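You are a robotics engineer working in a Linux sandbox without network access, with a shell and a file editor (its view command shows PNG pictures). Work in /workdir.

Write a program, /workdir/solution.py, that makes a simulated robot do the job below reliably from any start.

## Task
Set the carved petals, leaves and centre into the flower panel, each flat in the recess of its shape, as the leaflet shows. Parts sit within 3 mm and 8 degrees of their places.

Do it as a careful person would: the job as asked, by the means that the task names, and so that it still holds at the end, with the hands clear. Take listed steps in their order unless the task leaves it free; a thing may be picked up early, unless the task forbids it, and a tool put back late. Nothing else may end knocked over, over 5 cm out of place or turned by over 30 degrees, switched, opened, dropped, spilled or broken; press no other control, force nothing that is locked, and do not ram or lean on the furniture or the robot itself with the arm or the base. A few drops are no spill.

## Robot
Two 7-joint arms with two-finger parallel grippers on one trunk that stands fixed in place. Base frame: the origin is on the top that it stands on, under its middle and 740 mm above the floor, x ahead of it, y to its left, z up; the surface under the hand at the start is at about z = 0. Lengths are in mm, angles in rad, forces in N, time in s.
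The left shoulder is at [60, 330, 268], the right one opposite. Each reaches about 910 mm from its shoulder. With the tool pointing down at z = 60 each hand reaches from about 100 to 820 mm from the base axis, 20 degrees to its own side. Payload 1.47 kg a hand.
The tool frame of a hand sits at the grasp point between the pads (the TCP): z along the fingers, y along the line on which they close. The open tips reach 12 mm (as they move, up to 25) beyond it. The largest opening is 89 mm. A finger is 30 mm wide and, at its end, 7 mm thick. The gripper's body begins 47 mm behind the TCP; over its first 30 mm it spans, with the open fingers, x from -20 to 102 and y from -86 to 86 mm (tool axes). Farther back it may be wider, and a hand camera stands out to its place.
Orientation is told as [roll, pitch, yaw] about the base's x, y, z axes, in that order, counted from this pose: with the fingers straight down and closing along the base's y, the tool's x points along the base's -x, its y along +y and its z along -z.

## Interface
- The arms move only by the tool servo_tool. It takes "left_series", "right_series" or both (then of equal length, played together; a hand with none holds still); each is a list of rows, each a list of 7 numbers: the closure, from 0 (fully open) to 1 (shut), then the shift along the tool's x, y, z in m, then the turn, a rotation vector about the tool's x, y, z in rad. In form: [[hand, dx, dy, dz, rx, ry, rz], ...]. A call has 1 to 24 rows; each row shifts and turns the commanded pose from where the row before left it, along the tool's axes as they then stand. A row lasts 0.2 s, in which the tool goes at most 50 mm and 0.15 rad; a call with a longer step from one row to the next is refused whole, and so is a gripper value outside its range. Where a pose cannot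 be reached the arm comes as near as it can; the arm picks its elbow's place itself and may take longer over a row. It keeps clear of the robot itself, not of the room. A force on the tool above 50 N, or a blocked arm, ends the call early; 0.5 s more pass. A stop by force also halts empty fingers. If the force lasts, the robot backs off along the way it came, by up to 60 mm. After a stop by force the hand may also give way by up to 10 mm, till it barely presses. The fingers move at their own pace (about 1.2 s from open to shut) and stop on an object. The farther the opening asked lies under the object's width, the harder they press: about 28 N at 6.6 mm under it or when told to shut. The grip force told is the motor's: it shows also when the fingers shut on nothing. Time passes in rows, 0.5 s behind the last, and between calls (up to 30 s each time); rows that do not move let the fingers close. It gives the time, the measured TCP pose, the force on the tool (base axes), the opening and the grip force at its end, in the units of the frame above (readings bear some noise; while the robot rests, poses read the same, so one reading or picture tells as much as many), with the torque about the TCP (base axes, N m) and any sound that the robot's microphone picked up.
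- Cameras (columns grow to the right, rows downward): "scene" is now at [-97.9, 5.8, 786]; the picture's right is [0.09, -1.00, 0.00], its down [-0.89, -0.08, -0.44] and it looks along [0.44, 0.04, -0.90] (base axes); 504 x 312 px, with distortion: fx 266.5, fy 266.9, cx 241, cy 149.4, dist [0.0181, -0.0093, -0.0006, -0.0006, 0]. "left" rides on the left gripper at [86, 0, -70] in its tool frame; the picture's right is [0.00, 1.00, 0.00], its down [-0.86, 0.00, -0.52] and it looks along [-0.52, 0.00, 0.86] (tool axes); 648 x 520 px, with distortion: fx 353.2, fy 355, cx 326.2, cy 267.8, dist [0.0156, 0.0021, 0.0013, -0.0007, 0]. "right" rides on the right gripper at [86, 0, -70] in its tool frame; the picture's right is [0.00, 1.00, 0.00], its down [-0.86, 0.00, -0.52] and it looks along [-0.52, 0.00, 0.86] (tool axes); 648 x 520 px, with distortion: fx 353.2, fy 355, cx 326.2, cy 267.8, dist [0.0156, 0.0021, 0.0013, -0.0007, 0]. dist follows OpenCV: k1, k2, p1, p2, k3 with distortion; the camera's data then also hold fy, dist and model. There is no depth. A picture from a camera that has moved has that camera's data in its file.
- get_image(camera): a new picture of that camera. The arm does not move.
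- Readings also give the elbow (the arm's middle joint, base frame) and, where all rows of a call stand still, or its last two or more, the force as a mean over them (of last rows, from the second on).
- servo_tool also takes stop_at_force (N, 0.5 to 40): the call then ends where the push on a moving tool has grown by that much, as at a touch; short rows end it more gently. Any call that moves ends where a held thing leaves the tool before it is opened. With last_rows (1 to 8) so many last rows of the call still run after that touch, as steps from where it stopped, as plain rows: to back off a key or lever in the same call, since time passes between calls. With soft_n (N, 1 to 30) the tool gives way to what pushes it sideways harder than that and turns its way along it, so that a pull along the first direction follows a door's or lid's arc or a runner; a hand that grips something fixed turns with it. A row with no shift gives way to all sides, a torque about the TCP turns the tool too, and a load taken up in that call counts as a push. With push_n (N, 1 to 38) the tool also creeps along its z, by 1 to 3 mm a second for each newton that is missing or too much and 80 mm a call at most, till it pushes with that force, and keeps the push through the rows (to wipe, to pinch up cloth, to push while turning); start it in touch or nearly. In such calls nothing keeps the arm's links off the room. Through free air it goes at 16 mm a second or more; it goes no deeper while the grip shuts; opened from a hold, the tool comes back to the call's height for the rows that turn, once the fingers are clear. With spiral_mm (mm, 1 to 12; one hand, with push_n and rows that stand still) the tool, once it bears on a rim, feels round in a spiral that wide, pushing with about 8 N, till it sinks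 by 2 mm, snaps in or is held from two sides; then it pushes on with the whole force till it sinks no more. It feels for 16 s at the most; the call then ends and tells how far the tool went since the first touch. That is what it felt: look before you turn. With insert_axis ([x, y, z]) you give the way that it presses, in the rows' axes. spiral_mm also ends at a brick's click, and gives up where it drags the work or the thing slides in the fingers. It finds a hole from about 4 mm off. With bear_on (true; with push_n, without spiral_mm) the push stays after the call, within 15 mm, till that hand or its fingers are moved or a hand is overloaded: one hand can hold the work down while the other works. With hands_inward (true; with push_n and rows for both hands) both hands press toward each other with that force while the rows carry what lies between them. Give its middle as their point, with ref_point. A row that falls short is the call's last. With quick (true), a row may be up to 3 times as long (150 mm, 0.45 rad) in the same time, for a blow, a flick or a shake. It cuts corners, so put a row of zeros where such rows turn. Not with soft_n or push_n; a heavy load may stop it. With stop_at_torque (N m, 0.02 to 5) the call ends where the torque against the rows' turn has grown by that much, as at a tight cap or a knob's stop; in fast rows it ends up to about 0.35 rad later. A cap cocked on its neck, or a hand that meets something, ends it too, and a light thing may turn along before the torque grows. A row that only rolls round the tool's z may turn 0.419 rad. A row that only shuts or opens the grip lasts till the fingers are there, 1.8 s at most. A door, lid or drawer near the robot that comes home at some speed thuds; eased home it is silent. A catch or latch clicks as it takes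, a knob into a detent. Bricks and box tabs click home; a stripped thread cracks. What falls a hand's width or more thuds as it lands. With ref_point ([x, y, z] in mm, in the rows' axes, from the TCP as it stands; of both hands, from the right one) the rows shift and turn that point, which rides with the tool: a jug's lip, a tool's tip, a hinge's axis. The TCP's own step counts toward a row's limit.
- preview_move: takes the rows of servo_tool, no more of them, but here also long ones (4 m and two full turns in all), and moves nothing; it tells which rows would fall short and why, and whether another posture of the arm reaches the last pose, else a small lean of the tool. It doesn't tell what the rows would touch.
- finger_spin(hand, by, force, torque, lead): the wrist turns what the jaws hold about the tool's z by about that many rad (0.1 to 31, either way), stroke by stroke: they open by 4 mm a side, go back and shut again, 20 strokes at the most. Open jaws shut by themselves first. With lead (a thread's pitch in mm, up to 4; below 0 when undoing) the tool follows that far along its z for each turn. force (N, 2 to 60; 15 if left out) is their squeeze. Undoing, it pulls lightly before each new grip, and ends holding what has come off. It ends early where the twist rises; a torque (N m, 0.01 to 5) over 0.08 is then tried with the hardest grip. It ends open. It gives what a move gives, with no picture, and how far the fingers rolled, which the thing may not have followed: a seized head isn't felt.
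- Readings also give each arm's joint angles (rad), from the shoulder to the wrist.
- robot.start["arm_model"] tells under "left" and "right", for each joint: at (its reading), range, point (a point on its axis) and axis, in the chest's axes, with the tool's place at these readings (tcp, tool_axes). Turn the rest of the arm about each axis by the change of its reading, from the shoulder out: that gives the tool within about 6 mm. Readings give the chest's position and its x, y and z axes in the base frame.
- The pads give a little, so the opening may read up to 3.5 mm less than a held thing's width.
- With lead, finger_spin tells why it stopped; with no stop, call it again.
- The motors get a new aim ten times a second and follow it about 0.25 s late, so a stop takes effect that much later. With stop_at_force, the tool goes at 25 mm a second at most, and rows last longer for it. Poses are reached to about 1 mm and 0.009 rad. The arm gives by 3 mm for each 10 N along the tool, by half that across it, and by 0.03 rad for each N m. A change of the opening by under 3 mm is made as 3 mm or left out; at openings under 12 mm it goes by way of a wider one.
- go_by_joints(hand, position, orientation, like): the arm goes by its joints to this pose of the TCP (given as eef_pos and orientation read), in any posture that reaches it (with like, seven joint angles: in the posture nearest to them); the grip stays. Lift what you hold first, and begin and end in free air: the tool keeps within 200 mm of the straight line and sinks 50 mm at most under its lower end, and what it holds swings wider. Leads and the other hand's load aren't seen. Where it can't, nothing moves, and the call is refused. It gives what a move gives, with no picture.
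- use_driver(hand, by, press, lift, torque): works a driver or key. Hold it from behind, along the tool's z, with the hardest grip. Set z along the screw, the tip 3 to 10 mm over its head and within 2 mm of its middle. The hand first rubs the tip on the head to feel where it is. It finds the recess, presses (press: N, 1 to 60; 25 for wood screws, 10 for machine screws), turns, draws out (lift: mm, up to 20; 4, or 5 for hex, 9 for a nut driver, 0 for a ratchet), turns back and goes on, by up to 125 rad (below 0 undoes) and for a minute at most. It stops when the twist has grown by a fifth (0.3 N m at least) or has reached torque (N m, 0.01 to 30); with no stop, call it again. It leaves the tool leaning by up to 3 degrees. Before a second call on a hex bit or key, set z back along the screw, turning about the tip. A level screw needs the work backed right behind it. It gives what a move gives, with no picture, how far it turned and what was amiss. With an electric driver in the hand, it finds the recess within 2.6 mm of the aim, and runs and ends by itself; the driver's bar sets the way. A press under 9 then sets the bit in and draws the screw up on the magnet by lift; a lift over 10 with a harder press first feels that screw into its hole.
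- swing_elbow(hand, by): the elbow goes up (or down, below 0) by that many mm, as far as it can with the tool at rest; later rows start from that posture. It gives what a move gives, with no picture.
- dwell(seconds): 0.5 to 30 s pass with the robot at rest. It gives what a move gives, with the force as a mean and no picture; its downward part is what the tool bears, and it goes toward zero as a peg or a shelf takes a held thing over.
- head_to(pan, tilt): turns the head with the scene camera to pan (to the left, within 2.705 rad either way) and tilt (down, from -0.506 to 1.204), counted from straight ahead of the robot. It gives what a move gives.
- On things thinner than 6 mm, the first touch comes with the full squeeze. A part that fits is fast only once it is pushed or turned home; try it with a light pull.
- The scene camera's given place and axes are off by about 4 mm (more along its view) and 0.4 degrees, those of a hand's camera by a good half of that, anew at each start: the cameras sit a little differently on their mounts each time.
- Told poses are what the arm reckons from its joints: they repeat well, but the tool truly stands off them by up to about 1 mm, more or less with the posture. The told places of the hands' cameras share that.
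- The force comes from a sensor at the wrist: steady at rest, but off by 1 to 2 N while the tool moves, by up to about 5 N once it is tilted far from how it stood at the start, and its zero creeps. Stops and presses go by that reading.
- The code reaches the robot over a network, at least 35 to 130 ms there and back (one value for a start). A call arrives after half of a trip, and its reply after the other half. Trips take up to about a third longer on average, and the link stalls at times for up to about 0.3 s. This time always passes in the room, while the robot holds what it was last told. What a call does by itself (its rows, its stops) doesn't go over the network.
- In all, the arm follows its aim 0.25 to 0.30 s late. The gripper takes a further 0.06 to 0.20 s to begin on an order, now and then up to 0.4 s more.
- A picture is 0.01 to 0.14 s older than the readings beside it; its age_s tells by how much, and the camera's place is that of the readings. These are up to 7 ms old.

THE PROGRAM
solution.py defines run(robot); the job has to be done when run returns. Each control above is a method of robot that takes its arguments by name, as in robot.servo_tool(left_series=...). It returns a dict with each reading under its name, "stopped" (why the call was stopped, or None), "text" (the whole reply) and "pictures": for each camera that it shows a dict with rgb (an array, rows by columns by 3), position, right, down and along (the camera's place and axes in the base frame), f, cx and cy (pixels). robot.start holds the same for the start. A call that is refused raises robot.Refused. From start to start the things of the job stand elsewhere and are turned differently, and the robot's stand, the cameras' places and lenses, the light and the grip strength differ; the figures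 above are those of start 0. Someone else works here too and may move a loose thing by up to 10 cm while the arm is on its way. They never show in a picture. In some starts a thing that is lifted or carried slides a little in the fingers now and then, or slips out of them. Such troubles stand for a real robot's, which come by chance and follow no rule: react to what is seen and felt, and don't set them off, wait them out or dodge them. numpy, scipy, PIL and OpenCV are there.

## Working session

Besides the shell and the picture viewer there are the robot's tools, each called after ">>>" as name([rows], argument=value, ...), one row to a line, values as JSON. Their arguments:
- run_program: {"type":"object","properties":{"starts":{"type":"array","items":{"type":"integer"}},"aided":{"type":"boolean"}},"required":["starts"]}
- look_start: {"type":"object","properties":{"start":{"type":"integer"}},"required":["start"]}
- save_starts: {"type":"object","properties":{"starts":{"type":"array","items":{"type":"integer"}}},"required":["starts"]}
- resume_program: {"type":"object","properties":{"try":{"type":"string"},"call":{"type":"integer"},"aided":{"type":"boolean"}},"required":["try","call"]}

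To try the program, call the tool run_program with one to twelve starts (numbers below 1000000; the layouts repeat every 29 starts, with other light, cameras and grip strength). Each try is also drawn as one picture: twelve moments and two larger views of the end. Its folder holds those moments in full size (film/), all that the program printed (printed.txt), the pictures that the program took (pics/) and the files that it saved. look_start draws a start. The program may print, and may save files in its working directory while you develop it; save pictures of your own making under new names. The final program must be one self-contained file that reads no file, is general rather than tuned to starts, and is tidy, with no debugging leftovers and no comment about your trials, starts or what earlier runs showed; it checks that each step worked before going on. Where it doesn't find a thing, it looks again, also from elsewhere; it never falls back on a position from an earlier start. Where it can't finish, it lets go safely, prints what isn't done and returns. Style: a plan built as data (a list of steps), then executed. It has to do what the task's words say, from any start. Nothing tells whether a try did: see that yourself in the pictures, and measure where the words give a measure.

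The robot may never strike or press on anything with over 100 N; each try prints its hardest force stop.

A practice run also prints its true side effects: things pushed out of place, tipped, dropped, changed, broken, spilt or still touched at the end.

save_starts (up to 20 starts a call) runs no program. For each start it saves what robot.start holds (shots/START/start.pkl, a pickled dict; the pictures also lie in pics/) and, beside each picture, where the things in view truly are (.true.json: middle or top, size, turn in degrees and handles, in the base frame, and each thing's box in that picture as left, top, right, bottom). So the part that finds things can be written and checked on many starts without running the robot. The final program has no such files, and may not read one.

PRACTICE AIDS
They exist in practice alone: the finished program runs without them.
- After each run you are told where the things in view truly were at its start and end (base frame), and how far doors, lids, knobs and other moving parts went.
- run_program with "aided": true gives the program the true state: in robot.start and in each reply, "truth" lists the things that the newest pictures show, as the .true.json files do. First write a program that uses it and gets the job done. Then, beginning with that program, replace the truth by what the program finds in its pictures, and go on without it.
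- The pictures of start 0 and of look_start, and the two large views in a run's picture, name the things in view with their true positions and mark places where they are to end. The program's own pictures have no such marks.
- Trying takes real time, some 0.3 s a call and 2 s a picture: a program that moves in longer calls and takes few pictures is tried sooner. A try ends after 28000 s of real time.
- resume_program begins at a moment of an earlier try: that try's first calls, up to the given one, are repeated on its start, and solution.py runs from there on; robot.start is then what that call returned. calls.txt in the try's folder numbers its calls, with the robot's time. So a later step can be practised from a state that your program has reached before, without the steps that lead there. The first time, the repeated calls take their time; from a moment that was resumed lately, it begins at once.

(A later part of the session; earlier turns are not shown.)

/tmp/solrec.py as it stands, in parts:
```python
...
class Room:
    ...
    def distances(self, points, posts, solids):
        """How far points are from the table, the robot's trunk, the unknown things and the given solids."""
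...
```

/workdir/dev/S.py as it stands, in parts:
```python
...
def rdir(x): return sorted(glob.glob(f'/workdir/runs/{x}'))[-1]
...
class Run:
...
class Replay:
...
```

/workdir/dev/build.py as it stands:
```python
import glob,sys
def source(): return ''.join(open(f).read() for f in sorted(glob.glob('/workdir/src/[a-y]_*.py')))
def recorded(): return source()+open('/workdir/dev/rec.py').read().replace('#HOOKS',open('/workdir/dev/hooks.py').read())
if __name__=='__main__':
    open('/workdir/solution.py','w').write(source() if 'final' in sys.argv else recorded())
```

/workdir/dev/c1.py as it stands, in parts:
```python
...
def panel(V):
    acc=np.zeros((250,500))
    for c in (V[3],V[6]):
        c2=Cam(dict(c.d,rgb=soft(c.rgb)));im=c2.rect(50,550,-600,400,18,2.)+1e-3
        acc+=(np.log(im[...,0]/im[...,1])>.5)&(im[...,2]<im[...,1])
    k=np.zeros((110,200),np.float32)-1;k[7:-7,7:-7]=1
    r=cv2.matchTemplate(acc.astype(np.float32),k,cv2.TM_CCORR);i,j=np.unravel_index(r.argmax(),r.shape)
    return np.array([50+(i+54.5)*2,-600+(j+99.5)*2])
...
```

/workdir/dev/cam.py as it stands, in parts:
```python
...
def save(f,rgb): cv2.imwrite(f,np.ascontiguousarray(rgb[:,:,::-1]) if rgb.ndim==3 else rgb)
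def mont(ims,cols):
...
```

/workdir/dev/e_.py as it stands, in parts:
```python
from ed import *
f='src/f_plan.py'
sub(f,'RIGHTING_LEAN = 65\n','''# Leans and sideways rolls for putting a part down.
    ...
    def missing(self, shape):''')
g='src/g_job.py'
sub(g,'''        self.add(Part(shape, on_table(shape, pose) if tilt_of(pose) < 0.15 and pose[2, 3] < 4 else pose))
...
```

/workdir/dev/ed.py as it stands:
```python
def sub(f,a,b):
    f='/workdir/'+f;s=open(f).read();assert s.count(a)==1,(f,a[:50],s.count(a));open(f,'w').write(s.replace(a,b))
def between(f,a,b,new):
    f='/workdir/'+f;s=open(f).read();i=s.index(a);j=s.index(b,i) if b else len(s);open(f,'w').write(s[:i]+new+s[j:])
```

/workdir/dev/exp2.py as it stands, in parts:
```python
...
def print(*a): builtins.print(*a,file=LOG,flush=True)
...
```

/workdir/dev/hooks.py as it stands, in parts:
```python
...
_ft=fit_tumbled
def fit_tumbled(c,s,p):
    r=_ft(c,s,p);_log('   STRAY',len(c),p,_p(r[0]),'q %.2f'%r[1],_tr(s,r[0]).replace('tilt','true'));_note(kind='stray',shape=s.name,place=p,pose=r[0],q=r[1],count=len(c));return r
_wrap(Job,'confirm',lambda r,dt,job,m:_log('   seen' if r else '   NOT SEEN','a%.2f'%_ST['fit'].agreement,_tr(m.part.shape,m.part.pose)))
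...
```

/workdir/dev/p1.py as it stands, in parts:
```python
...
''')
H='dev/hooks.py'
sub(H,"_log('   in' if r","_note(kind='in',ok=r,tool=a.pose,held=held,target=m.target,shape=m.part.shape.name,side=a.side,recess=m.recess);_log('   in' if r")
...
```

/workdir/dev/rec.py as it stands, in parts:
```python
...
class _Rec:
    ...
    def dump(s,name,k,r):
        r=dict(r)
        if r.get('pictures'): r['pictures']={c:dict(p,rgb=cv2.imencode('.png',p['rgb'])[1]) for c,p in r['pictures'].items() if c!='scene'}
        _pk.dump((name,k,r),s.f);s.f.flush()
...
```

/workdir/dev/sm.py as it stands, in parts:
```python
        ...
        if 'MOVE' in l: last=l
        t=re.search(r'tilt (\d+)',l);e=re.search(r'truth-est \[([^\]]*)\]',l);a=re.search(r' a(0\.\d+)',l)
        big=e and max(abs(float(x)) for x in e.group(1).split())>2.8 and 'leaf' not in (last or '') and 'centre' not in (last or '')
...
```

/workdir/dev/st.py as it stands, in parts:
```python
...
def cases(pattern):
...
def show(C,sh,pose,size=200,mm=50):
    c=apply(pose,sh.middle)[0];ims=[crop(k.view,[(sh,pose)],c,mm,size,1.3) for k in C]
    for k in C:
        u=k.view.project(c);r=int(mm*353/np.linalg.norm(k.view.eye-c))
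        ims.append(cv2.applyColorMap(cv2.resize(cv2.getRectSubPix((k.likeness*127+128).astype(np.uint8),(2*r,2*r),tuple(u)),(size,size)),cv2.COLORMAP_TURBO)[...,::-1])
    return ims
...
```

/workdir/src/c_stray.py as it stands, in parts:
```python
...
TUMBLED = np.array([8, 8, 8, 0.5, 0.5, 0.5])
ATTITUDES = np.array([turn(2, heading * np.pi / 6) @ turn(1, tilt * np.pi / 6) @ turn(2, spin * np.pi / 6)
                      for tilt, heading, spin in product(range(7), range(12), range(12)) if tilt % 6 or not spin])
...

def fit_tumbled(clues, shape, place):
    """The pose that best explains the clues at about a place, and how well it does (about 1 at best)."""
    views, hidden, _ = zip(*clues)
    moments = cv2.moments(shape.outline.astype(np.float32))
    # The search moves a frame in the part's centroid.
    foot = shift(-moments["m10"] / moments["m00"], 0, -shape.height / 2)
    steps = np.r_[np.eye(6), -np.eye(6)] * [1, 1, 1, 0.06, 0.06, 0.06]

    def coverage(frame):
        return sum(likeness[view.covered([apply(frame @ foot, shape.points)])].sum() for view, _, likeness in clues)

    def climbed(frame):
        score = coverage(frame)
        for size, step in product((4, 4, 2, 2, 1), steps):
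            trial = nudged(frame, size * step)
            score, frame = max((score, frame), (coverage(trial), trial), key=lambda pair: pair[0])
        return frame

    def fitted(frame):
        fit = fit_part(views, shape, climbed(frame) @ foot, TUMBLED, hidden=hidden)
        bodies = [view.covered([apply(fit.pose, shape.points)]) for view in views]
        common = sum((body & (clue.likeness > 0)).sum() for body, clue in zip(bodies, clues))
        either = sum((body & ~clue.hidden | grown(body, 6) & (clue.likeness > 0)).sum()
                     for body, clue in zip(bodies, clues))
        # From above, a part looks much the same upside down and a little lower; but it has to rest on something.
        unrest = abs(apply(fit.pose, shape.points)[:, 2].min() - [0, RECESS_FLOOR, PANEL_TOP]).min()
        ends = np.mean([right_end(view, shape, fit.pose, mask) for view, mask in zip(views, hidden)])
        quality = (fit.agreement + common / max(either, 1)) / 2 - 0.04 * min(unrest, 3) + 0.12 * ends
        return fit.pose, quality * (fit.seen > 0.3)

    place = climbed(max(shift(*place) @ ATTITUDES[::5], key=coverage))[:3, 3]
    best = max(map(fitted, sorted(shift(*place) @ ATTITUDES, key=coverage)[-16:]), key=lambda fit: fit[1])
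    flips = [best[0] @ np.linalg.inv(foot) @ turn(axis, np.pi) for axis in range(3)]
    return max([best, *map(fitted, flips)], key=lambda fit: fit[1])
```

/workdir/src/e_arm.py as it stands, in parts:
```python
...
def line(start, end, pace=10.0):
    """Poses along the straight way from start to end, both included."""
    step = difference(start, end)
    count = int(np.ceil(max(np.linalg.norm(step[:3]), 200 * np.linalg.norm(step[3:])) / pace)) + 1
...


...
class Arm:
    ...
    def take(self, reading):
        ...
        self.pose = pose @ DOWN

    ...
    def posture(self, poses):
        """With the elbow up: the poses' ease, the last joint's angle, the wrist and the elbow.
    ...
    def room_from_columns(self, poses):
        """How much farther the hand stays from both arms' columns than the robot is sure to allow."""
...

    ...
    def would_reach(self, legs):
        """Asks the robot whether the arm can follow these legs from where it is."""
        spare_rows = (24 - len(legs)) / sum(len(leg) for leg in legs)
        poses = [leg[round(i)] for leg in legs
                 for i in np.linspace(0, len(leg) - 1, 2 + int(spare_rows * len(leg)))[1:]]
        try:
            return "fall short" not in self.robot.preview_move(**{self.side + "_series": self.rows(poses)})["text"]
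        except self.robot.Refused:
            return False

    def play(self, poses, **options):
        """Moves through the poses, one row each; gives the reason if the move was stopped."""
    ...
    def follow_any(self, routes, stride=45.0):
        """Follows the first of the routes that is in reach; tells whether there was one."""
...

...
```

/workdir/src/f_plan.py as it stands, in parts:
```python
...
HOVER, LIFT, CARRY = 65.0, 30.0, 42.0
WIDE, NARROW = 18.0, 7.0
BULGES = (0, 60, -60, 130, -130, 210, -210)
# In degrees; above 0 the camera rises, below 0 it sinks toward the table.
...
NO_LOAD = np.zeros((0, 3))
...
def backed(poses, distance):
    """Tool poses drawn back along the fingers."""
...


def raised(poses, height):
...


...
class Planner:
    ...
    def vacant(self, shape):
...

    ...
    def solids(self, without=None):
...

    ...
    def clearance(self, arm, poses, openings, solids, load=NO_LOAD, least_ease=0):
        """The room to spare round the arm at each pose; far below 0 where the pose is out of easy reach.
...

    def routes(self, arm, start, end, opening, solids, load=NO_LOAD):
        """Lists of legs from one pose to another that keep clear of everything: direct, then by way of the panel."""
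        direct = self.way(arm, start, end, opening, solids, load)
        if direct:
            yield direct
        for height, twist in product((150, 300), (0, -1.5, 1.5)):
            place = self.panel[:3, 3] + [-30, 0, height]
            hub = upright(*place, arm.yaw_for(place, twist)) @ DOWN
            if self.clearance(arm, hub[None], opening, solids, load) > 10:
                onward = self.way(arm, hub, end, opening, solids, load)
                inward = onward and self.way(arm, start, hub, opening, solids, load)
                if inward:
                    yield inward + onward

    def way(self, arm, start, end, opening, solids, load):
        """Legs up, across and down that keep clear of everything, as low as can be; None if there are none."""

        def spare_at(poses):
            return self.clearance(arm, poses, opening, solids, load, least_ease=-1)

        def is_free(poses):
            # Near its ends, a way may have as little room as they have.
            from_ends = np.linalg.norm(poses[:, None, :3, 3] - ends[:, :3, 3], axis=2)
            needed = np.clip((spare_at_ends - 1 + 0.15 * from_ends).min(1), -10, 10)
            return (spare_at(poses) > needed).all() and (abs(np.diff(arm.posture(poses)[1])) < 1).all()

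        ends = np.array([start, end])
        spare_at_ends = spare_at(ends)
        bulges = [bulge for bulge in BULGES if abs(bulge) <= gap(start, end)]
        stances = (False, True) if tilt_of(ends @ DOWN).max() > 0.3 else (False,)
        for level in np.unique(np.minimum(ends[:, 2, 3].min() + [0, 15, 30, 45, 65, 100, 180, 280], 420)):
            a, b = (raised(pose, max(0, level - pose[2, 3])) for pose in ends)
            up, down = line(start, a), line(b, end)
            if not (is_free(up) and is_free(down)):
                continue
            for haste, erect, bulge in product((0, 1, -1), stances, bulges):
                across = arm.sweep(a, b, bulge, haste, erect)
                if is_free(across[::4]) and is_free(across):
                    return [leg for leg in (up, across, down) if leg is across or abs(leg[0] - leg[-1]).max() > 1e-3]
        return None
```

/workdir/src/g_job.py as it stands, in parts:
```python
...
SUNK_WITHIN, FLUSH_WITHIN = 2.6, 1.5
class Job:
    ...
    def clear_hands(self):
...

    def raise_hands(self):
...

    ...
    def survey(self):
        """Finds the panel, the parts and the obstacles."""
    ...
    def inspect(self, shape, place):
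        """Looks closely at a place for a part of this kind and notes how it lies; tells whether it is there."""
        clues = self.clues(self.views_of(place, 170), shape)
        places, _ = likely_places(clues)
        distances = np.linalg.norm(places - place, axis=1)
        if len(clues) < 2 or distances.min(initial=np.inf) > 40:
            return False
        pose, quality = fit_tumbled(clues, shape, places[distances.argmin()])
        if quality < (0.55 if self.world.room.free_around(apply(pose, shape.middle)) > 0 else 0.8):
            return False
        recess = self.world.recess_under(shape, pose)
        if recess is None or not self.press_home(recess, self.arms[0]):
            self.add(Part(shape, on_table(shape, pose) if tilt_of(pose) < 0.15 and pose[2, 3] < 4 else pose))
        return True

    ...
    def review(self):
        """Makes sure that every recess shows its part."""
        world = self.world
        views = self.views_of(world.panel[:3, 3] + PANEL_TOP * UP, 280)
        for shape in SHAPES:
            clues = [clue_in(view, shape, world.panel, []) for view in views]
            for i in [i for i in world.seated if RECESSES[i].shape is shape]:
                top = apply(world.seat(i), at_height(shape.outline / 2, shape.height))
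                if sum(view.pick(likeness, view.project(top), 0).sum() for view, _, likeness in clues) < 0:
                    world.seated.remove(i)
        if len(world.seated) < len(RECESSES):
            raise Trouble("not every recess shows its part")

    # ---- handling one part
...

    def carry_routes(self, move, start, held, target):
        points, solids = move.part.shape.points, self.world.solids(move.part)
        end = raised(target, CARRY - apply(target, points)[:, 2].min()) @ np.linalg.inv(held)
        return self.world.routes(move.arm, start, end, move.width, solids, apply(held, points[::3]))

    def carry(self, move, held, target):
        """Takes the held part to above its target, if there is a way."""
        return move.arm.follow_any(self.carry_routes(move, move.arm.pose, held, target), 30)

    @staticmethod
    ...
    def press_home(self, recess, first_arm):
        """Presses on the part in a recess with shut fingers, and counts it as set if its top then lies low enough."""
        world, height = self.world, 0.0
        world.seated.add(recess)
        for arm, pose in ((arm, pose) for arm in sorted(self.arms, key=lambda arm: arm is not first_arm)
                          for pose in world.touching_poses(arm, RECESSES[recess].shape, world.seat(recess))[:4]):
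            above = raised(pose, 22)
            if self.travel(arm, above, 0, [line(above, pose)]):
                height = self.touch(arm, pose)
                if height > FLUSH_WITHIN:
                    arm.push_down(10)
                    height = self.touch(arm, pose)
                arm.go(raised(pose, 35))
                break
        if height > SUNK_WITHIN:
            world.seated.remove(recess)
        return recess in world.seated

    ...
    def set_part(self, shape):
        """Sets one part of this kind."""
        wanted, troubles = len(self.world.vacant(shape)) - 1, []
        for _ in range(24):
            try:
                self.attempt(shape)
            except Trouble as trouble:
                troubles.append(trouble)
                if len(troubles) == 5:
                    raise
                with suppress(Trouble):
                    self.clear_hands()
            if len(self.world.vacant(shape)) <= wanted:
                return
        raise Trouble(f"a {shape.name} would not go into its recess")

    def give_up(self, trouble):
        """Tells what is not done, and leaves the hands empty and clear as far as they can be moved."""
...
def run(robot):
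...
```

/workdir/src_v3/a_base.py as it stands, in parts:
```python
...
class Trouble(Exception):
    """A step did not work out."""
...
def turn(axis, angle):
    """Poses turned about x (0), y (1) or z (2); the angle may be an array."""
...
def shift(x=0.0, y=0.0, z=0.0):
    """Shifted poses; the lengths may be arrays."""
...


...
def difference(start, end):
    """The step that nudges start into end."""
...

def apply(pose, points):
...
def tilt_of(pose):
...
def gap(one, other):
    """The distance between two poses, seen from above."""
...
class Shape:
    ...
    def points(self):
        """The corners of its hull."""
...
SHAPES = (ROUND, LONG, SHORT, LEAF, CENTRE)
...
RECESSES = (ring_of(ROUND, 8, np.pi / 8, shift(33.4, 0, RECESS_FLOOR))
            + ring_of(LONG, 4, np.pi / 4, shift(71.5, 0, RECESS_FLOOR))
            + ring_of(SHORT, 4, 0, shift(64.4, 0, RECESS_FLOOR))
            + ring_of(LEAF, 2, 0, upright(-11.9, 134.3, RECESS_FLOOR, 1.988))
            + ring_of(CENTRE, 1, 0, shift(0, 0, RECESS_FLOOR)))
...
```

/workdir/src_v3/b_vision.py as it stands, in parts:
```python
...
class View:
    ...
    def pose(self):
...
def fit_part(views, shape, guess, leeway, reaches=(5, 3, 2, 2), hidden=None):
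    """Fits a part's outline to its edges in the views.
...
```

```bash
cd /workdir/dev; export OMP_NUM_THREADS=1 OPENBLAS_NUM_THREADS=1; cat > t3.py <<'E'
from S import *
rp=Replay(rdir('033_start77'));oc=Job.carry
def carry(job,move,held,target):
    if rp.n<215: return oc(job,move,held,target)
    r=oc(job,move,held,target)
    if r: return r
    w=job.world;arm=move.arm;pts=move.part.shape.points;solids=w.solids(move.part)
    pickle.dump(dict(),open('/tmp/x','wb'))
    for name,start,h in(('actual',arm.pose,held),('planned',backed(move.part.pose@move.grip,LIFT),np.linalg.inv(move.grip))):
        end=raised(target,CARRY-apply(target,pts)[:,2].min())@np.linalg.inv(h);load=apply(h,pts[::3])
        E=np.array([start,end]);print(name,start[:3,3],w.clearance(arm,E,move.width,solids,load,-1),arm.posture(E)[:2],arm.room_from_columns(E))
        up=line(start,raised(start,100));print(w.clearance(arm,up,move.width,solids,load,-1))
        R=next(job.carry_routes(move,start,h,target),None)
        if R:
            P=np.concatenate(R);print(P[::4,:3,3].round());print(w.clearance(arm,P,move.width,solids,load,-1).round(1),arm.posture(P)[0].round(1))
    raise SystemExit
Job.carry=carry
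sol.run(rp)
E
timeout 550 python t3.py
```

```text
Traceback (most recent call last):
  File "/workdir/dev/t3.py", line 18, in <module>
    sol.run(rp)
    ~~~~~~~^^^^
  File "/tmp/sol.py", line 1915, in run
    step(job, *arguments)
    ~~~~^^^^^^^^^^^^^^^^^
  File "/tmp/sol.py", line 1882, in set_part
    self.attempt(shape)
    ~~~~~~~~~~~~^^^^^^^
  File "/tmp/sol.py", line 1858, in attempt
    move = self.approach(shape)
  File "/tmp/sol.py", line 1659, in approach
    self.park(arm)
    ~~~~~~~~~^^^^^
  File "/tmp/sol.py", line 1474, in park
    arm.follow_any(self.world.routes(arm, arm.pose, pose, arm.opening, self.world.solids()))
    ~~~~~~~~~~~~~~^^^^^^^^^^^^^^^^^^^^^^^^^^^^^^^^^^^^^^^^^^^^^^^^^^^^^^^^^^^^^^^^^^^^^^^^^^
  File "/tmp/sol.py", line 930, in follow_any
    legs = next(filter(self.would_reach, routes), None)
  File "/tmp/sol.py", line 897, in would_reach
    return "fall short" not in self.robot.preview_move(**{self.side + "_series": self.rows(poses)})["text"]
                               ~~~~~~~~~~~~~~~~~~~~~~~^^^^^^^^^^^^^^^^^^^^^^^^^^^^^^^^^^^^^^^^^^^^^
  File "/workdir/dev/S.py", line 57, in f
    assert s.calls[s.n][0]==name,(s.n,name,s.calls[s.n][0]);return unpack(s.calls[s.n][2])
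           ^^^^^^^^^^^^^^^^^^^^^
AssertionError: (82, 'preview_move', 'get_image')
```

```bash
cd /workdir/dev; export OMP_NUM_THREADS=1 OPENBLAS_NUM_THREADS=1; python - <<'E'
from ed import *
sub('dev/S.py',"            assert s.calls[s.n][0]==name","            if s.calls[s.n][0]=='get_image' and name!='get_image': s.n+=1\n            assert s.calls[s.n][0]==name")
E
timeout 550 python t3.py
```

```text
actual [ 202.2 -414.    64. ] [12.17 10.31] (array([3.  , 2.98]), array([ 0.44, -0.97])) [ 41.61 224.79]
[12.17  8.95  6.02  7.14 14.03 20.94 27.88 29.81 29.81 29.81 29.81]
planned [ 202.04 -414.15   63.87] [13.2  10.31] (array([3.  , 2.98]), array([ 0.44, -0.98])) [ 41.7  224.76]
[13.2   9.99  7.07  7.09 14.   20.92 27.87 29.85 29.85 29.85 29.85]
```

```bash
cd /workdir/dev; export OMP_NUM_THREADS=1 OPENBLAS_NUM_THREADS=1; python - <<'E'
from ed import *
sub('src/f_plan.py','''    def routes(self, arm, start, end, opening, solids, load=NO_LOAD):
        """Lists of legs from one pose to another that keep clear of everything: direct, then by way of the panel."""
        direct = self.way(arm, start, end, opening, solids, load)
''','''    def routes(self, arm, start, end, opening, solids, load=NO_LOAD, margin=AMPLE):
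        """Lists of legs from one pose to another that keep clear of everything: direct, then by way of the panel."""
        direct = self.way(arm, start, end, opening, solids, load, margin)
''')
sub('src/f_plan.py','''opening, solids, load) > 10:
                onward = self.way(arm, hub, end, opening, solids, load)
                inward = onward and self.way(arm, start, hub, opening, solids, load)
''','''opening, solids, load) > margin:
                onward = self.way(arm, hub, end, opening, solids, load, margin)
                inward = onward and self.way(arm, start, hub, opening, solids, load, margin)
''')
sub('src/f_plan.py','''    def way(self, arm, start, end, opening, solids, load):
        """Legs up, across and down that keep clear of everything, as low as can be; None if there are none."""
''','''    def way(self, arm, start, end, opening, solids, load, margin):
        """Legs up, across and down that keep a margin from everything, as low as can be; None if there are none."""
''')
sub('src/f_plan.py',"0.15 * from_ends).min(1), -10, 10)","0.15 * from_ends).min(1), -10, margin)")
sub('src/f_plan.py',"WIDE, NARROW = 18.0, 7.0\n","# By how much the fingers open beyond a part's width.\nWIDE, NARROW = 18.0, 7.0\n# The room to spare on a way.\nAMPLE, SCANT = 10.0, 5.0\n")
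sub('src/g_job.py',"def carry_routes(self, move, start, held, target):","def carry_routes(self, move, start, held, target, margin=AMPLE):")
sub('src/g_job.py',"solids, apply(held, points[::3]))","solids, apply(held, points[::3]), margin)")
sub('src/g_job.py','''        return move.arm.follow_any(self.carry_routes(move, move.arm.pose, held, target), 30)
''','''        return any(move.arm.follow_any(self.carry_routes(move, move.arm.pose, held, target, margin), 30)
                   for margin in (AMPLE, SCANT))
''')
E
cat > t3.py <<'E'
from S import *
rp=Replay(rdir('033_start77'));oc=Job.carry
def carry(job,move,held,target):
    if rp.n<215: return oc(job,move,held,target)
    print(rp.n,[next(job.carry_routes(move,move.arm.pose,held,target,m),None) is not None for m in (AMPLE,SCANT)])
    raise SystemExit
Job.carry=carry
sol.run(rp)
E
timeout 550 python t3.py; python lint.py | grep -v "undefined top"
```

```text
228 [False, True]
1922 lines
```

```bash
cd /workdir/dev; export OMP_NUM_THREADS=1 OPENBLAS_NUM_THREADS=1; python - <<'E'
from ed import *
sub('src/e_arm.py','''        except self.robot.Refused:
            self.take(self.robot.swing_elbow(hand=self.side, by=100))
''','''        except self.robot.Refused:
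            with suppress(self.robot.Refused):
                self.take(self.robot.swing_elbow(hand=self.side, by=100))
''')
sub('src/g_job.py','''        """Makes sure that every recess shows its part."""''','''        """Makes sure that every recess shows its part, and makes up for any that does not."""''')
sub('src/g_job.py','''        if len(world.seated) < len(RECESSES):
            raise Trouble("not every recess shows its part")
''','''        for shape in SHAPES:
            while world.vacant(shape):
                self.set_part(shape)
''')
sub('src/g_job.py','''    except Trouble as trouble:
        job.give_up(trouble)''','''    except (Trouble, robot.Refused) as trouble:
        job.give_up(trouble)''')
E
python lint.py | grep -v "undefined top"; cat > t4.py <<'E'
# review must repair: forget three set parts before the review (false alarm), as if they had not been seen
def _run(robot):
    job=Job(robot);job.raise_hands();job.survey();w=job.world
    for r in RECESSES: job.set_part(r.shape)
    for i in (2,9,17,18): w.seated.remove(i)
    try: job.review()
    except Trouble as t: job.give_up(t)
    job.clear_hands();print(sorted(w.seated))
E
python x.py t4.py; cat ../runs/033_start87/pics/629_right.json | head -c 600
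```

```text
1924 lines
{"position": [385.7, -110.8, 247.9], "right": [-0.7152, -0.699, -0.0043], "down": [-0.5781, 0.588, 0.5658], "along": [-0.3929, 0.4072, -0.8245], "f": 353.2, "cx": 326.2, "cy": 267.8, "fy": 355.0, "dist": [0.0156, 0.0021, 0.0013, -0.0007, 0], "model": "radial", "age_s": 0.042}
```

>>> run_program(starts=[85,77], aided=true)

```text
start 85: the program ran to its end; ended at 2304 s after 1372 calls; force stops 0; side effects: none; picture: runs/034_start85/film.png
truly, at the start (base frame, mm): round petal middle [453.0, -336.0, 10.0], turned 144.0 degrees; round petal middle [225.0, -291.0, 10.0], turned -95.0 degrees; round petal middle [537.0, -295.0, 10.0], turned 163.0 degrees; round petal middle [449.0, -254.0, 10.0], turned -68.0 degrees; round petal middle [176.0, -44.0, 10.0], turned -23.0 degrees; round petal middle [285.0, -336.0, 10.0], turned -94.0 degrees; round petal middle [461.0, -422.0, 10.0], turned 47.0 degrees; round petal middle [373.0, -419.0, 10.0], turned 68.0 degrees; long petal middle [477.0, 164.0, 8.0], turned 169.0 degrees; long petal middle [168.0, 137.0, 8.0], turned -30.0 degrees; long petal middle [147.0, 30.0, 8.0], turned 120.0 degrees; long petal middle [488.0, 248.0, 8.0], turned -171.0 degrees; short petal middle [312.0, 233.0, 8.0], turned 80.0 degrees; short petal middle [396.0, 421.0, 8.0], turned -67.0 degrees; short petal middle [347.0, 345.0, 8.0], turned 24.0 degrees; short petal middle [166.0, 322.0, 8.0], turned 164.0 degrees
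truly, at the end (base frame, mm): round petal middle [312.0, -19.0, 22.0], turned 109.0 degrees; round petal middle [354.0, -62.0, 22.0], turned -19.0 degrees; round petal middle [311.0, -81.0, 22.0], turned -112.0 degrees; round petal middle [293.0, -63.0, 22.0], turned -155.0 degrees; round petal middle [355.0, -37.0, 22.0], turned 21.0 degrees; round petal middle [337.0, -80.0, 22.0], turned -68.0 degrees; round petal middle [336.0, -19.0, 22.0], turned 68.0 degrees; round petal middle [294.0, -37.0, 22.0], turned 158.0 degrees; long petal middle [374.0, -100.0, 20.0], turned -45.0 degrees; long petal middle [273.0, -100.0, 20.0], turned -135.0 degrees; long petal middle [374.0, 0.0, 20.0], turned 45.0 degrees; long petal middle [274.0, 1.0, 20.0], turned 135.0 degrees; short petal middle [324.0, 14.0, 20.0], turned 90.0 degrees; short petal middle [388.0, -50.0, 20.0], turned 0.0 degrees; short petal middle [324.0, -114.0, 20.0], turned -90.0 degrees; short petal middle [260.0, -50.0, 20.0], turned -180.0 degrees
Not done: a round petal would not go into its recess. Still to be set: 1 x round petal, 1 x long petal, 1 x leaf, 1 x centre.
[0, 1, 3, 4, 5, 6, 7, 8, 10, 11, 12, 13, 14, 15, 16]

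start 77: the program ran to its end; ended at 2143 s after 1266 calls; force stops 0; side effects: none; picture: runs/034_start77/film.png
truly, at the start (base frame, mm): round petal middle [511.0, -347.0, 10.0], turned 73.0 degrees; round petal middle [460.0, -241.0, 10.0], turned 30.0 degrees; round petal middle [261.0, -423.0, 10.0], turned -121.0 degrees; round petal middle [441.0, -294.0, 10.0], turned 170.0 degrees; round petal middle [335.0, -368.0, 10.0], turned -162.0 degrees; round petal middle [126.0, -257.0, 10.0], turned -24.0 degrees; round petal middle [400.0, -428.0, 10.0], turned -137.0 degrees; round petal middle [209.0, -392.0, 10.0], turned 14.0 degrees; long petal middle [421.0, 192.0, 8.0], turned 150.0 degrees; long petal middle [174.0, 276.0, 8.0], turned -97.0 degrees; long petal middle [141.0, -9.0, 8.0], turned 174.0 degrees; long petal middle [373.0, 363.0, 8.0], turned 26.0 degrees; short petal middle [299.0, 407.0, 8.0], turned -112.0 degrees; short petal middle [301.0, 229.0, 8.0], turned -103.0 degrees; short petal middle [447.0, 390.0, 8.0], turned -37.0 degrees; short petal middle [519.0, 221.0, 8.0], turned 58.0 degrees
truly, at the end (base frame, mm): round petal middle [311.0, -19.0, 22.0], turned 110.0 degrees; round petal middle [293.0, -62.0, 22.0], turned -156.0 degrees; round petal middle [337.0, -19.0, 22.0], turned 66.0 degrees; round petal middle [293.0, -37.0, 22.0], turned 156.0 degrees; round petal middle [337.0, -80.0, 22.0], turned -65.0 degrees; round petal middle [355.0, -37.0, 22.0], turned 21.0 degrees; round petal middle [311.0, -81.0, 22.0], turned -113.0 degrees; round petal middle [355.0, -62.0, 22.0], turned -24.0 degrees; long petal middle [274.0, 1.0, 20.0], turned 135.0 degrees; long petal middle [374.0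, 0.0, 20.0], turned 47.0 degrees; long petal middle [273.0, -100.0, 20.0], turned -134.0 degrees; long petal middle [374.0, -100.0, 20.0], turned -45.0 degrees; short petal middle [324.0, 14.0, 20.0], turned 91.0 degrees; short petal middle [324.0, -114.0, 20.0], turned -90.0 degrees; short petal middle [388.0, -49.0, 20.0], turned 0.0 degrees; short petal middle [260.0, -50.0, 20.0], turned -180.0 degrees
Not done: a round petal would not go into its recess. Still to be set: 1 x round petal, 1 x long petal, 1 x leaf, 1 x centre.
[0, 1, 3, 4, 5, 6, 7, 8, 10, 11, 12, 13, 14, 15, 16]
```

```bash
cd /workdir/runs; for s in 85 77; do grep -A14 "press centre" 034_start$s/log.txt | cut -c1-170 | sed -E 's/ petal//; s/truth-est//'; done
```

```text
   press centre h 0.3 
   NO MOVE round (1s) []
   STRAY 3 [308. -16.  30.] (305.3 -25.5 24.0 y-39.3 t81.9) q 0.61  [ 2.4 -2.7 -3.4] yaw 148.3 true 0
   SEARCH done None (30s)
#677 t1017 MOVE left round (305.3 -25.5 24.0 y-39.3 t81.9) -> (460.2 -306.3 7.5 y-144.8 t36.7) w28.5 o46 lean [-0. 30.]/-28 twist 2.26 j3 0.16 (6s)
  #679 TROUBLE in pick_up the fingers met something beside a round
  #679 TROUBLE in carry_out the fingers met something beside a round
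   STRAY 3 [312. -16.  30.] (309.4 -15.0 16.2 y178.2 t25.4) q 0.63  [-0.6 -1.  -3.5] yaw -69.2 true 0
   SEARCH done [312.25 -21.12  18.  ] (17s)
#708 t1074 MOVE right round (309.4 -15.0 16.2 y178.2 t25.4) -> (461.2 -295.3 4.8 y162.1 t25.4) w29.2 o36 lean [-0. -0.]/0 twist -0.02 j3 1.01 (9s)
  #710 TROUBLE in pick_up the fingers met something beside a round
  #710 TROUBLE in carry_out the fingers met something beside a round
   STRAY 3 [308. -16.  20.] (305.2 -25.7 23.7 y-35.7 t82.5) q 0.58  [ 2.7 -2.6 -3.1] yaw 144.7 true 0
   SEARCH done [309.5  -14.79  18.  ] (15s)
#736 t1123 MOVE left round (305.2 -25.7 23.7 y-35.7 t82.5) -> (454.7 -304.0 11.8 y-125.5 t67.5) w29.2 o47 lean [ 0. 43.]/65 twist -1.68 j3 1.77 (9s)
   press centre h -0.0 
   NO MOVE round (1s) []
   STRAY 3 [308. -16.  30.] (303.2 -25.8 27.0 y-1.9 t100.5) q 0.59  [ 2.5 -1.8 -3.1] yaw 112.9 true 0
   SEARCH done None (31s)
#572 t863 MOVE right round (303.2 -25.8 27.0 y-1.9 t100.5) -> (356.8 231.4 8.9 y-136.4 t46.0) w28.5 o46 lean [  0. -35.]/30 twist 0.56 j3 0.87 (3s)
  #574 TROUBLE in pick_up the fingers met something beside a round
  #574 TROUBLE in carry_out the fingers met something beside a round
   STRAY 3 [308. -16.  30.] (305.4 -26.1 24.2 y-36.9 t82.7) q 0.60  [ 2.2 -2.5 -3.6] yaw 147.9 true 0
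   SEARCH done [311.71 -19.71  18.  ] (17s)
#600 t913 MOVE left round (305.4 -26.1 24.2 y-36.9 t82.7) -> (353.8 245.5 7.9 y118.6 t39.1) w28.6 o47 lean [  0. -35.]/20 twist -0.94 j3 0.74 (6s)
  #602 TROUBLE in pick_up the fingers met something beside a round
  #602 TROUBLE in carry_out the fingers met something beside a round
   STRAY 3 [308. -16.  30.] (305.2 -26.0 24.9 y-37.9 t83.4) q 0.62  [ 2.  -2.5 -4. ] yaw 148.9 true 0
   SEARCH done [312.84 -20.34  18.  ] (17s)
#631 t968 MOVE left round (305.2 -26.0 24.9 y-37.9 t83.4) -> (367.0 243.2 6.9 y-4.5 t35.0) w28.6 o47 lean [ 0. 43.]/-20 twist 2.44 j3 -0.02 (6s)
```

```bash
cd /workdir/dev; export OMP_NUM_THREADS=1 OPENBLAS_NUM_THREADS=1; cat st.py | head -30; cat > t5.py <<'E'
from st import *
ims=[]
for i,(run,n,sh,C,t) in enumerate(cases('034_start*')):
    R_=Run(run);panel=[x for x in R_.notes if x['kind']=='survey'][0]['panel']
    if np.linalg.norm(n['place'][:2]-panel[:2,3])>60 or i%6: continue
    seat=panel@RECESSES[2].pose;views,hidden,_=zip(*C)
    f=fit_part(views,sh,seat,TUMBLED,hidden=hidden);f2=fit_part(views,sh,seat,np.array([1,1,1,.02,.02,.1]),(3,2,2),hidden=hidden)
    print(run,i,'%.2f %.2f'%f[1:],difference(seat,f.pose),'%.2f %.2f'%f2[1:],difference(seat,f2.pose),n['q'])
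    if len(ims)<12: ims+=show(C,sh,seat,200,35)
save('/tmp/a.png',mont(ims,6))
E
python t5.py
```

```text
from S import *
def cases(pattern):
    for d in sorted(glob.glob('/workdir/runs/'+pattern)):
        R=Run(d.split('/')[-1]);cl=None
        for n in R.notes:
            if n['kind']=='clues': cl=n
            if n['kind']=='stray':
                V=[R.view(k) for k in [k for k in R.looks if k<=n['n']][-n['count']:]];sh=SH[n['shape']]
                known=[(SH[s],p) for s,p in cl['loose']]+[(RECESSES[i].shape,cl['panel']@RECESSES[i].pose) for i in cl['seated']]
                T=[t for v in V for t in v.truth or [] if NAME.get(t['name']) is sh and np.linalg.norm(t['centre']-n['place'])<30]
                yield d.split('/')[-1],n,sh,[clue_in(v,sh,cl['panel'],known) for v in V],(T[0] if T else None)
def show(C,sh,pose,size=200,mm=50):
    c=apply(pose,sh.middle)[0];ims=[crop(k.view,[(sh,pose)],c,mm,size,1.3) for k in C]
    for k in C:
        u=k.view.project(c);r=int(mm*353/np.linalg.norm(k.view.eye-c))
        ims.append(cv2.applyColorMap(cv2.resize(cv2.getRectSubPix((k.likeness*127+128).astype(np.uint8),(2*r,2*r),tuple(u)),(size,size)),cv2.COLORMAP_TURBO)[...,::-1])
    return ims
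if __name__=='__main__':
    ims=[]
    for i,(run,n,sh,C,t) in enumerate(cases(sys.argv[1])):
        if str(i) in sys.argv[2:]: ims+=show(C,sh,n['pose'])
    save('o.png',mont(ims,6))
034_start77 0 0.65 0.75 [ 0.22  0.06  1.24  0.   -0.04 -0.01] 0.64 0.76 [ 0.02  0.11  1.11  0.01 -0.02 -0.04] 0.5901650691012111
034_start77 6 0.61 0.75 [ 0.15  0.12  1.11  0.02 -0.04 -0.  ] 0.64 0.74 [-0.12  0.08  1.    0.01 -0.02 -0.03] 0.6197709723130942
034_start77 12 0.62 0.75 [ 0.01  0.09  1.19 -0.01 -0.04 -0.01] 0.63 0.76 [-0.22  0.19  1.06  0.   -0.02 -0.03] 0.6099676299766527
034_start77 18 0.61 0.76 [ 0.1   0.09  1.4   0.01 -0.04 -0.  ] 0.63 0.77 [-0.15  0.08  1.24  0.01 -0.02 -0.02] 0.6016561843117826
034_start85 30 0.65 0.72 [ 0.39 -0.09  0.34  0.01 -0.02 -0.05] 0.65 0.72 [ 0.32 -0.12  0.34  0.   -0.01 -0.05] 0.5766545732851938
034_start85 36 0.68 0.70 [ 0.36  0.19  0.2   0.02 -0.03 -0.06] 0.70 0.70 [ 0.26  0.13  0.21  0.01 -0.02 -0.07] 0.5863237623552023
034_start85 42 0.72 0.71 [ 0.29 -0.14  0.41  0.01 -0.01 -0.06] 0.71 0.71 [ 0.24 -0.18  0.41  0.01 -0.01 -0.06] 0.5979802609667059
034_start85 48 0.65 0.71 [ 0.36  0.01 -0.17  0.02 -0.02 -0.07] 0.67 0.72 [ 0.35 -0.12 -0.11  0.01 -0.02 -0.06] 0.5927451946677685
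```

```bash
cd /workdir/runs; cat 02[4-9]*/log.txt 03*/log.txt | grep -E "^   (press|UNSEATED)" | sed -E 's/.* h ([-0-9.na]*).*/\1/' | sort -n | uniq -c | awk '{printf "%s:%s ",$2,$1}'
```

```text
-1.4:3 -1.3:1 -1.0:6 -0.9:15 -0.8:17 -0.7:26 -0.6:52 -0.5:78 -0.4:84 -0.3:100 -0.2:59 -0.1:64 -0.0:29 0.0:36 nan:1 0.1:73 0.2:77 0.3:61 0.4:75 0.5:85 0.6:64 0.7:41 0.8:26 0.9:11 1.0:5 1.1:7 1.2:3 1.3:4 1.4:7 1.5:2 1.6:2 1.7:1 1.8:1 1.9:1 2.4:1 2.8:1 4.1:1 4.4:1 4.6:1 4.7:1 4.8:1 4.9:1 5.0:2 5.1:1 5.2:1 5.6:1 
```

```bash
cd /workdir/dev; export OMP_NUM_THREADS=1 OPENBLAS_NUM_THREADS=1; python - <<'E'
from ed import *
sub('src/c_stray.py','''def fit_tumbled(clues, shape, place):
    """The pose that best explains the clues at about a place, and how well it does (about 1 at best)."""
''','''def fit_tumbled(clues, shape, place, guesses):
    """The pose that best explains the clues at about a place, and how well it does (about 1 at best).

    The guesses are poses to be tried besides those that the search comes upon.
    """
''')
sub('src/c_stray.py','''    def fitted(frame):
        fit = fit_part(views, shape, climbed(frame) @ foot, TUMBLED, hidden=hidden)
''','''    def fitted(pose):
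        fit = fit_part(views, shape, pose, TUMBLED, hidden=hidden)
''')
sub('src/c_stray.py','''    best = max(map(fitted, sorted(shift(*place) @ ATTITUDES, key=coverage)[-16:]), key=lambda fit: fit[1])
    flips = [best[0] @ np.linalg.inv(foot) @ turn(axis, np.pi) for axis in range(3)]
    return max([best, *map(fitted, flips)], key=lambda fit: fit[1])
''','''    starts = [climbed(frame) @ foot for frame in sorted(shift(*place) @ ATTITUDES, key=coverage)[-16:]]
    best = max(map(fitted, starts), key=lambda fit: fit[1])
    flips = [climbed(best[0] @ np.linalg.inv(foot) @ turn(axis, np.pi)) @ foot for axis in range(3)]
    return max([best, *map(fitted, flips + guesses)], key=lambda fit: fit[1])
''')
sub('src/g_job.py','''        pose, quality = fit_tumbled(clues, shape, places[distances.argmin()])
''','''        place, seats = places[distances.argmin()], map(self.world.seat, self.world.vacant(shape))
        pose, quality = fit_tumbled(clues, shape, place, [seat for seat in seats if gap(seat, shift(*place)) < 15])
''')
sub('src/g_job.py','''        """Makes sure that every recess shows its part, and makes up for any that does not."""''','''        """Makes sure that every recess shows its part."""''')
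sub('src/g_job.py','''        for shape in SHAPES:
            while world.vacant(shape):
                self.set_part(shape)
''','''        if len(world.seated) < len(RECESSES):
            raise Trouble("not every recess shows its part")
''')
sub('src/g_job.py','''        if height > SUNK_WITHIN:
            world.seated.remove(recess)''','''        if abs(height) > SUNK_WITHIN:
            world.seated.remove(recess)''')
sub('src/g_job.py','''and counts it as set if its top then lies low enough."""''','''and counts it as set if its top lies where it should."""''')
sub('dev/hooks.py','''def fit_tumbled(c,s,p):
    r=_ft(c,s,p);''','''def fit_tumbled(c,s,p,g):
    r=_ft(c,s,p,g);''')
E
python lint.py | grep -v "undefined top"
cat > t5.py <<'E'
from st import *
last=None
for pat in sys.argv[1:]:
  for i,(run,n,sh,C,t) in enumerate(cases(pat)):
    R_=Run(run) if last is None or last[0]!=run else last[1];last=(run,R_)
    cl=[x for x in R_.notes if x['kind']=='clues' and x['n']<=n['n']][-1];panel=cl['panel']
    G=[panel@r.pose for k,r in enumerate(RECESSES) if r.shape is sh and k not in cl['seated'] and gap(panel@r.pose,shift(*n['place']))<15]
    if not G or (run.startswith('034') and i%8) or (run=='031_start73' and n['n']>1000): continue
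    pose,q=fit_tumbled(C,sh,n['place'],G);c=apply(pose,sh.middle)[0]
    print(run[1:],i,sh.name[:5],'tilt %.0f q %.2f was %.2f'%(np.degrees(tilt_of(pose)),q,n['q']),'SEAT' if np.linalg.norm(difference(G[0],pose)[:3])<5 and tilt_of(pose)<.3 else '',((t['centre']-c).round(0),t['tilt']) if t else '',flush=True)
E
(timeout 560 python t5.py '034_start*' '033_start*' '032_start*' > /tmp/o1.txt 2>&1 &) ; timeout 560 python t5.py '031_start*' > /tmp/o2.txt 2>&1; sleep 5; cat /tmp/o1.txt /tmp/o2.txt | cut -c1-120
```

```text
1928 lines
34_start77 0 round tilt 2 q 0.68 was 0.59 SEAT (array([ 1., -1., -2.]), 0)
34_start77 8 round tilt 3 q 0.63 was 0.61 SEAT (array([ 1., -1., -2.]), 0)
34_start77 16 round tilt 1 q 0.63 was 0.62 SEAT (array([ 1., -0., -2.]), 0)
34_start85 32 round tilt 1 q 0.72 was 0.58 SEAT (array([ 1., -0., -1.]), 0)
34_start85 40 round tilt 1 q 0.67 was 0.59 SEAT (array([ 1., -0., -1.]), 0)
34_start85 48 round tilt 2 q 0.68 was 0.59 SEAT (array([ 1., -0., -0.]), 0)
32_start71 10 round tilt 47 q 0.80 was 0.80  (array([-0.,  1., -1.]), 46)
Traceback (most recent call last):
  File "/workdir/dev/t5.py", line 4, in <module>
    for i,(run,n,sh,C,t) in enumerate(cases(pat)):
                            ~~~~~~~~~^^^^^^^^^^^^
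  File "/workdir/dev/st.py", line 8, in cases
    V=[R.view(k) for k in [k for k in R.looks if k<=n['n']][-n['count']:]];sh=SH[n['shape']]
       ~~~~~~^^^
  File "/workdir/dev/S.py", line 49, in view
    c=Camera(l['told']);c.mount,c.cast=m['mount'],m['cast'];r=unpack(s.calls[n][2]);v=View(r['pictures'][l['side']],c,l[
                                                                                           ~~~~~~~~~~~~~^^^^^^^^^^^
KeyError: 'left'
31_start71 22 centr tilt 39 q 0.82 was 0.00  
31_start71 23 centr tilt 38 q 0.76 was 0.00  
31_start71 24 centr tilt 38 q 0.82 was 0.00  
31_start71 31 centr tilt 38 q 0.80 was 0.00  
31_start73 70 round tilt 63 q 0.77 was 0.76  (array([ 1.,  1., -0.]), 63)
31_start73 72 round tilt 2 q 0.78 was 0.78  (array([ 1.,  1., -1.]), 0)
31_start73 81 round tilt 25 q 0.78 was 0.78  (array([ 1., 26., -5.]), 0)
31_start73 82 round tilt 26 q 0.77 was 0.77  (array([-17., -18.,  -4.]), 0)
31_start73 83 round tilt 27 q 0.77 was 0.77  (array([ 0., 26., -5.]), 0)
31_start73 84 round tilt 24 q 0.80 was 0.79  (array([-17., -17.,  -5.]), 0)
31_start73 85 round tilt 27 q 0.78 was 0.78  (array([ 0., 26., -4.]), 0)
31_start73 86 round tilt 25 q 0.78 was 0.78  (array([ 0., 26., -5.]), 0)
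31_start74 97 long  tilt 15 q 0.89 was 0.89  (array([-1.,  1., -1.]), 14)
31_start75 108 round tilt 128 q 0.89 was 0.88  (array([ 1.,  0., -0.]), 127)
31_start76 147 short tilt 172 q 1.05 was 1.03  (array([-1.,  0.,  0.]), 172)
31_start76 153 centr tilt 64 q 0.86 was 0.00  
31_start76 154 centr tilt 63 q 0.86 was 0.00  
31_start76 155 centr tilt 51 q 0.64 was 0.00  
31_start76 164 centr tilt 64 q 0.87 was 0.00  
```

```bash
cd /workdir/dev; export OMP_NUM_THREADS=1 OPENBLAS_NUM_THREADS=1; python build.py final; rm -rf /workdir/src_v3; cp -r /workdir/src /workdir/src_v3; cp /workdir/solution.py /workdir/dev/final_v3.py; grep -n -i "truth\|debug\|trial\|start [0-9]\|open(\|pickle\|print" /workdir/solution.py
```

```text
618:            trial = nudged(frame, size * step)
619:            score, frame = max((score, frame), (coverage(trial), trial), key=lambda pair: pair[0])
707:                # Things overhang only where their footprint has a notch, as a folded card does.
708:                footprint = grown(grown(filled, 20), -20) | filled
709:            below = filled & footprint & (grown(below, 1) | (level == 0))
1907:        print(f"Not done: {trouble}. Still to be set: {listing or 'nothing'}.")
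```

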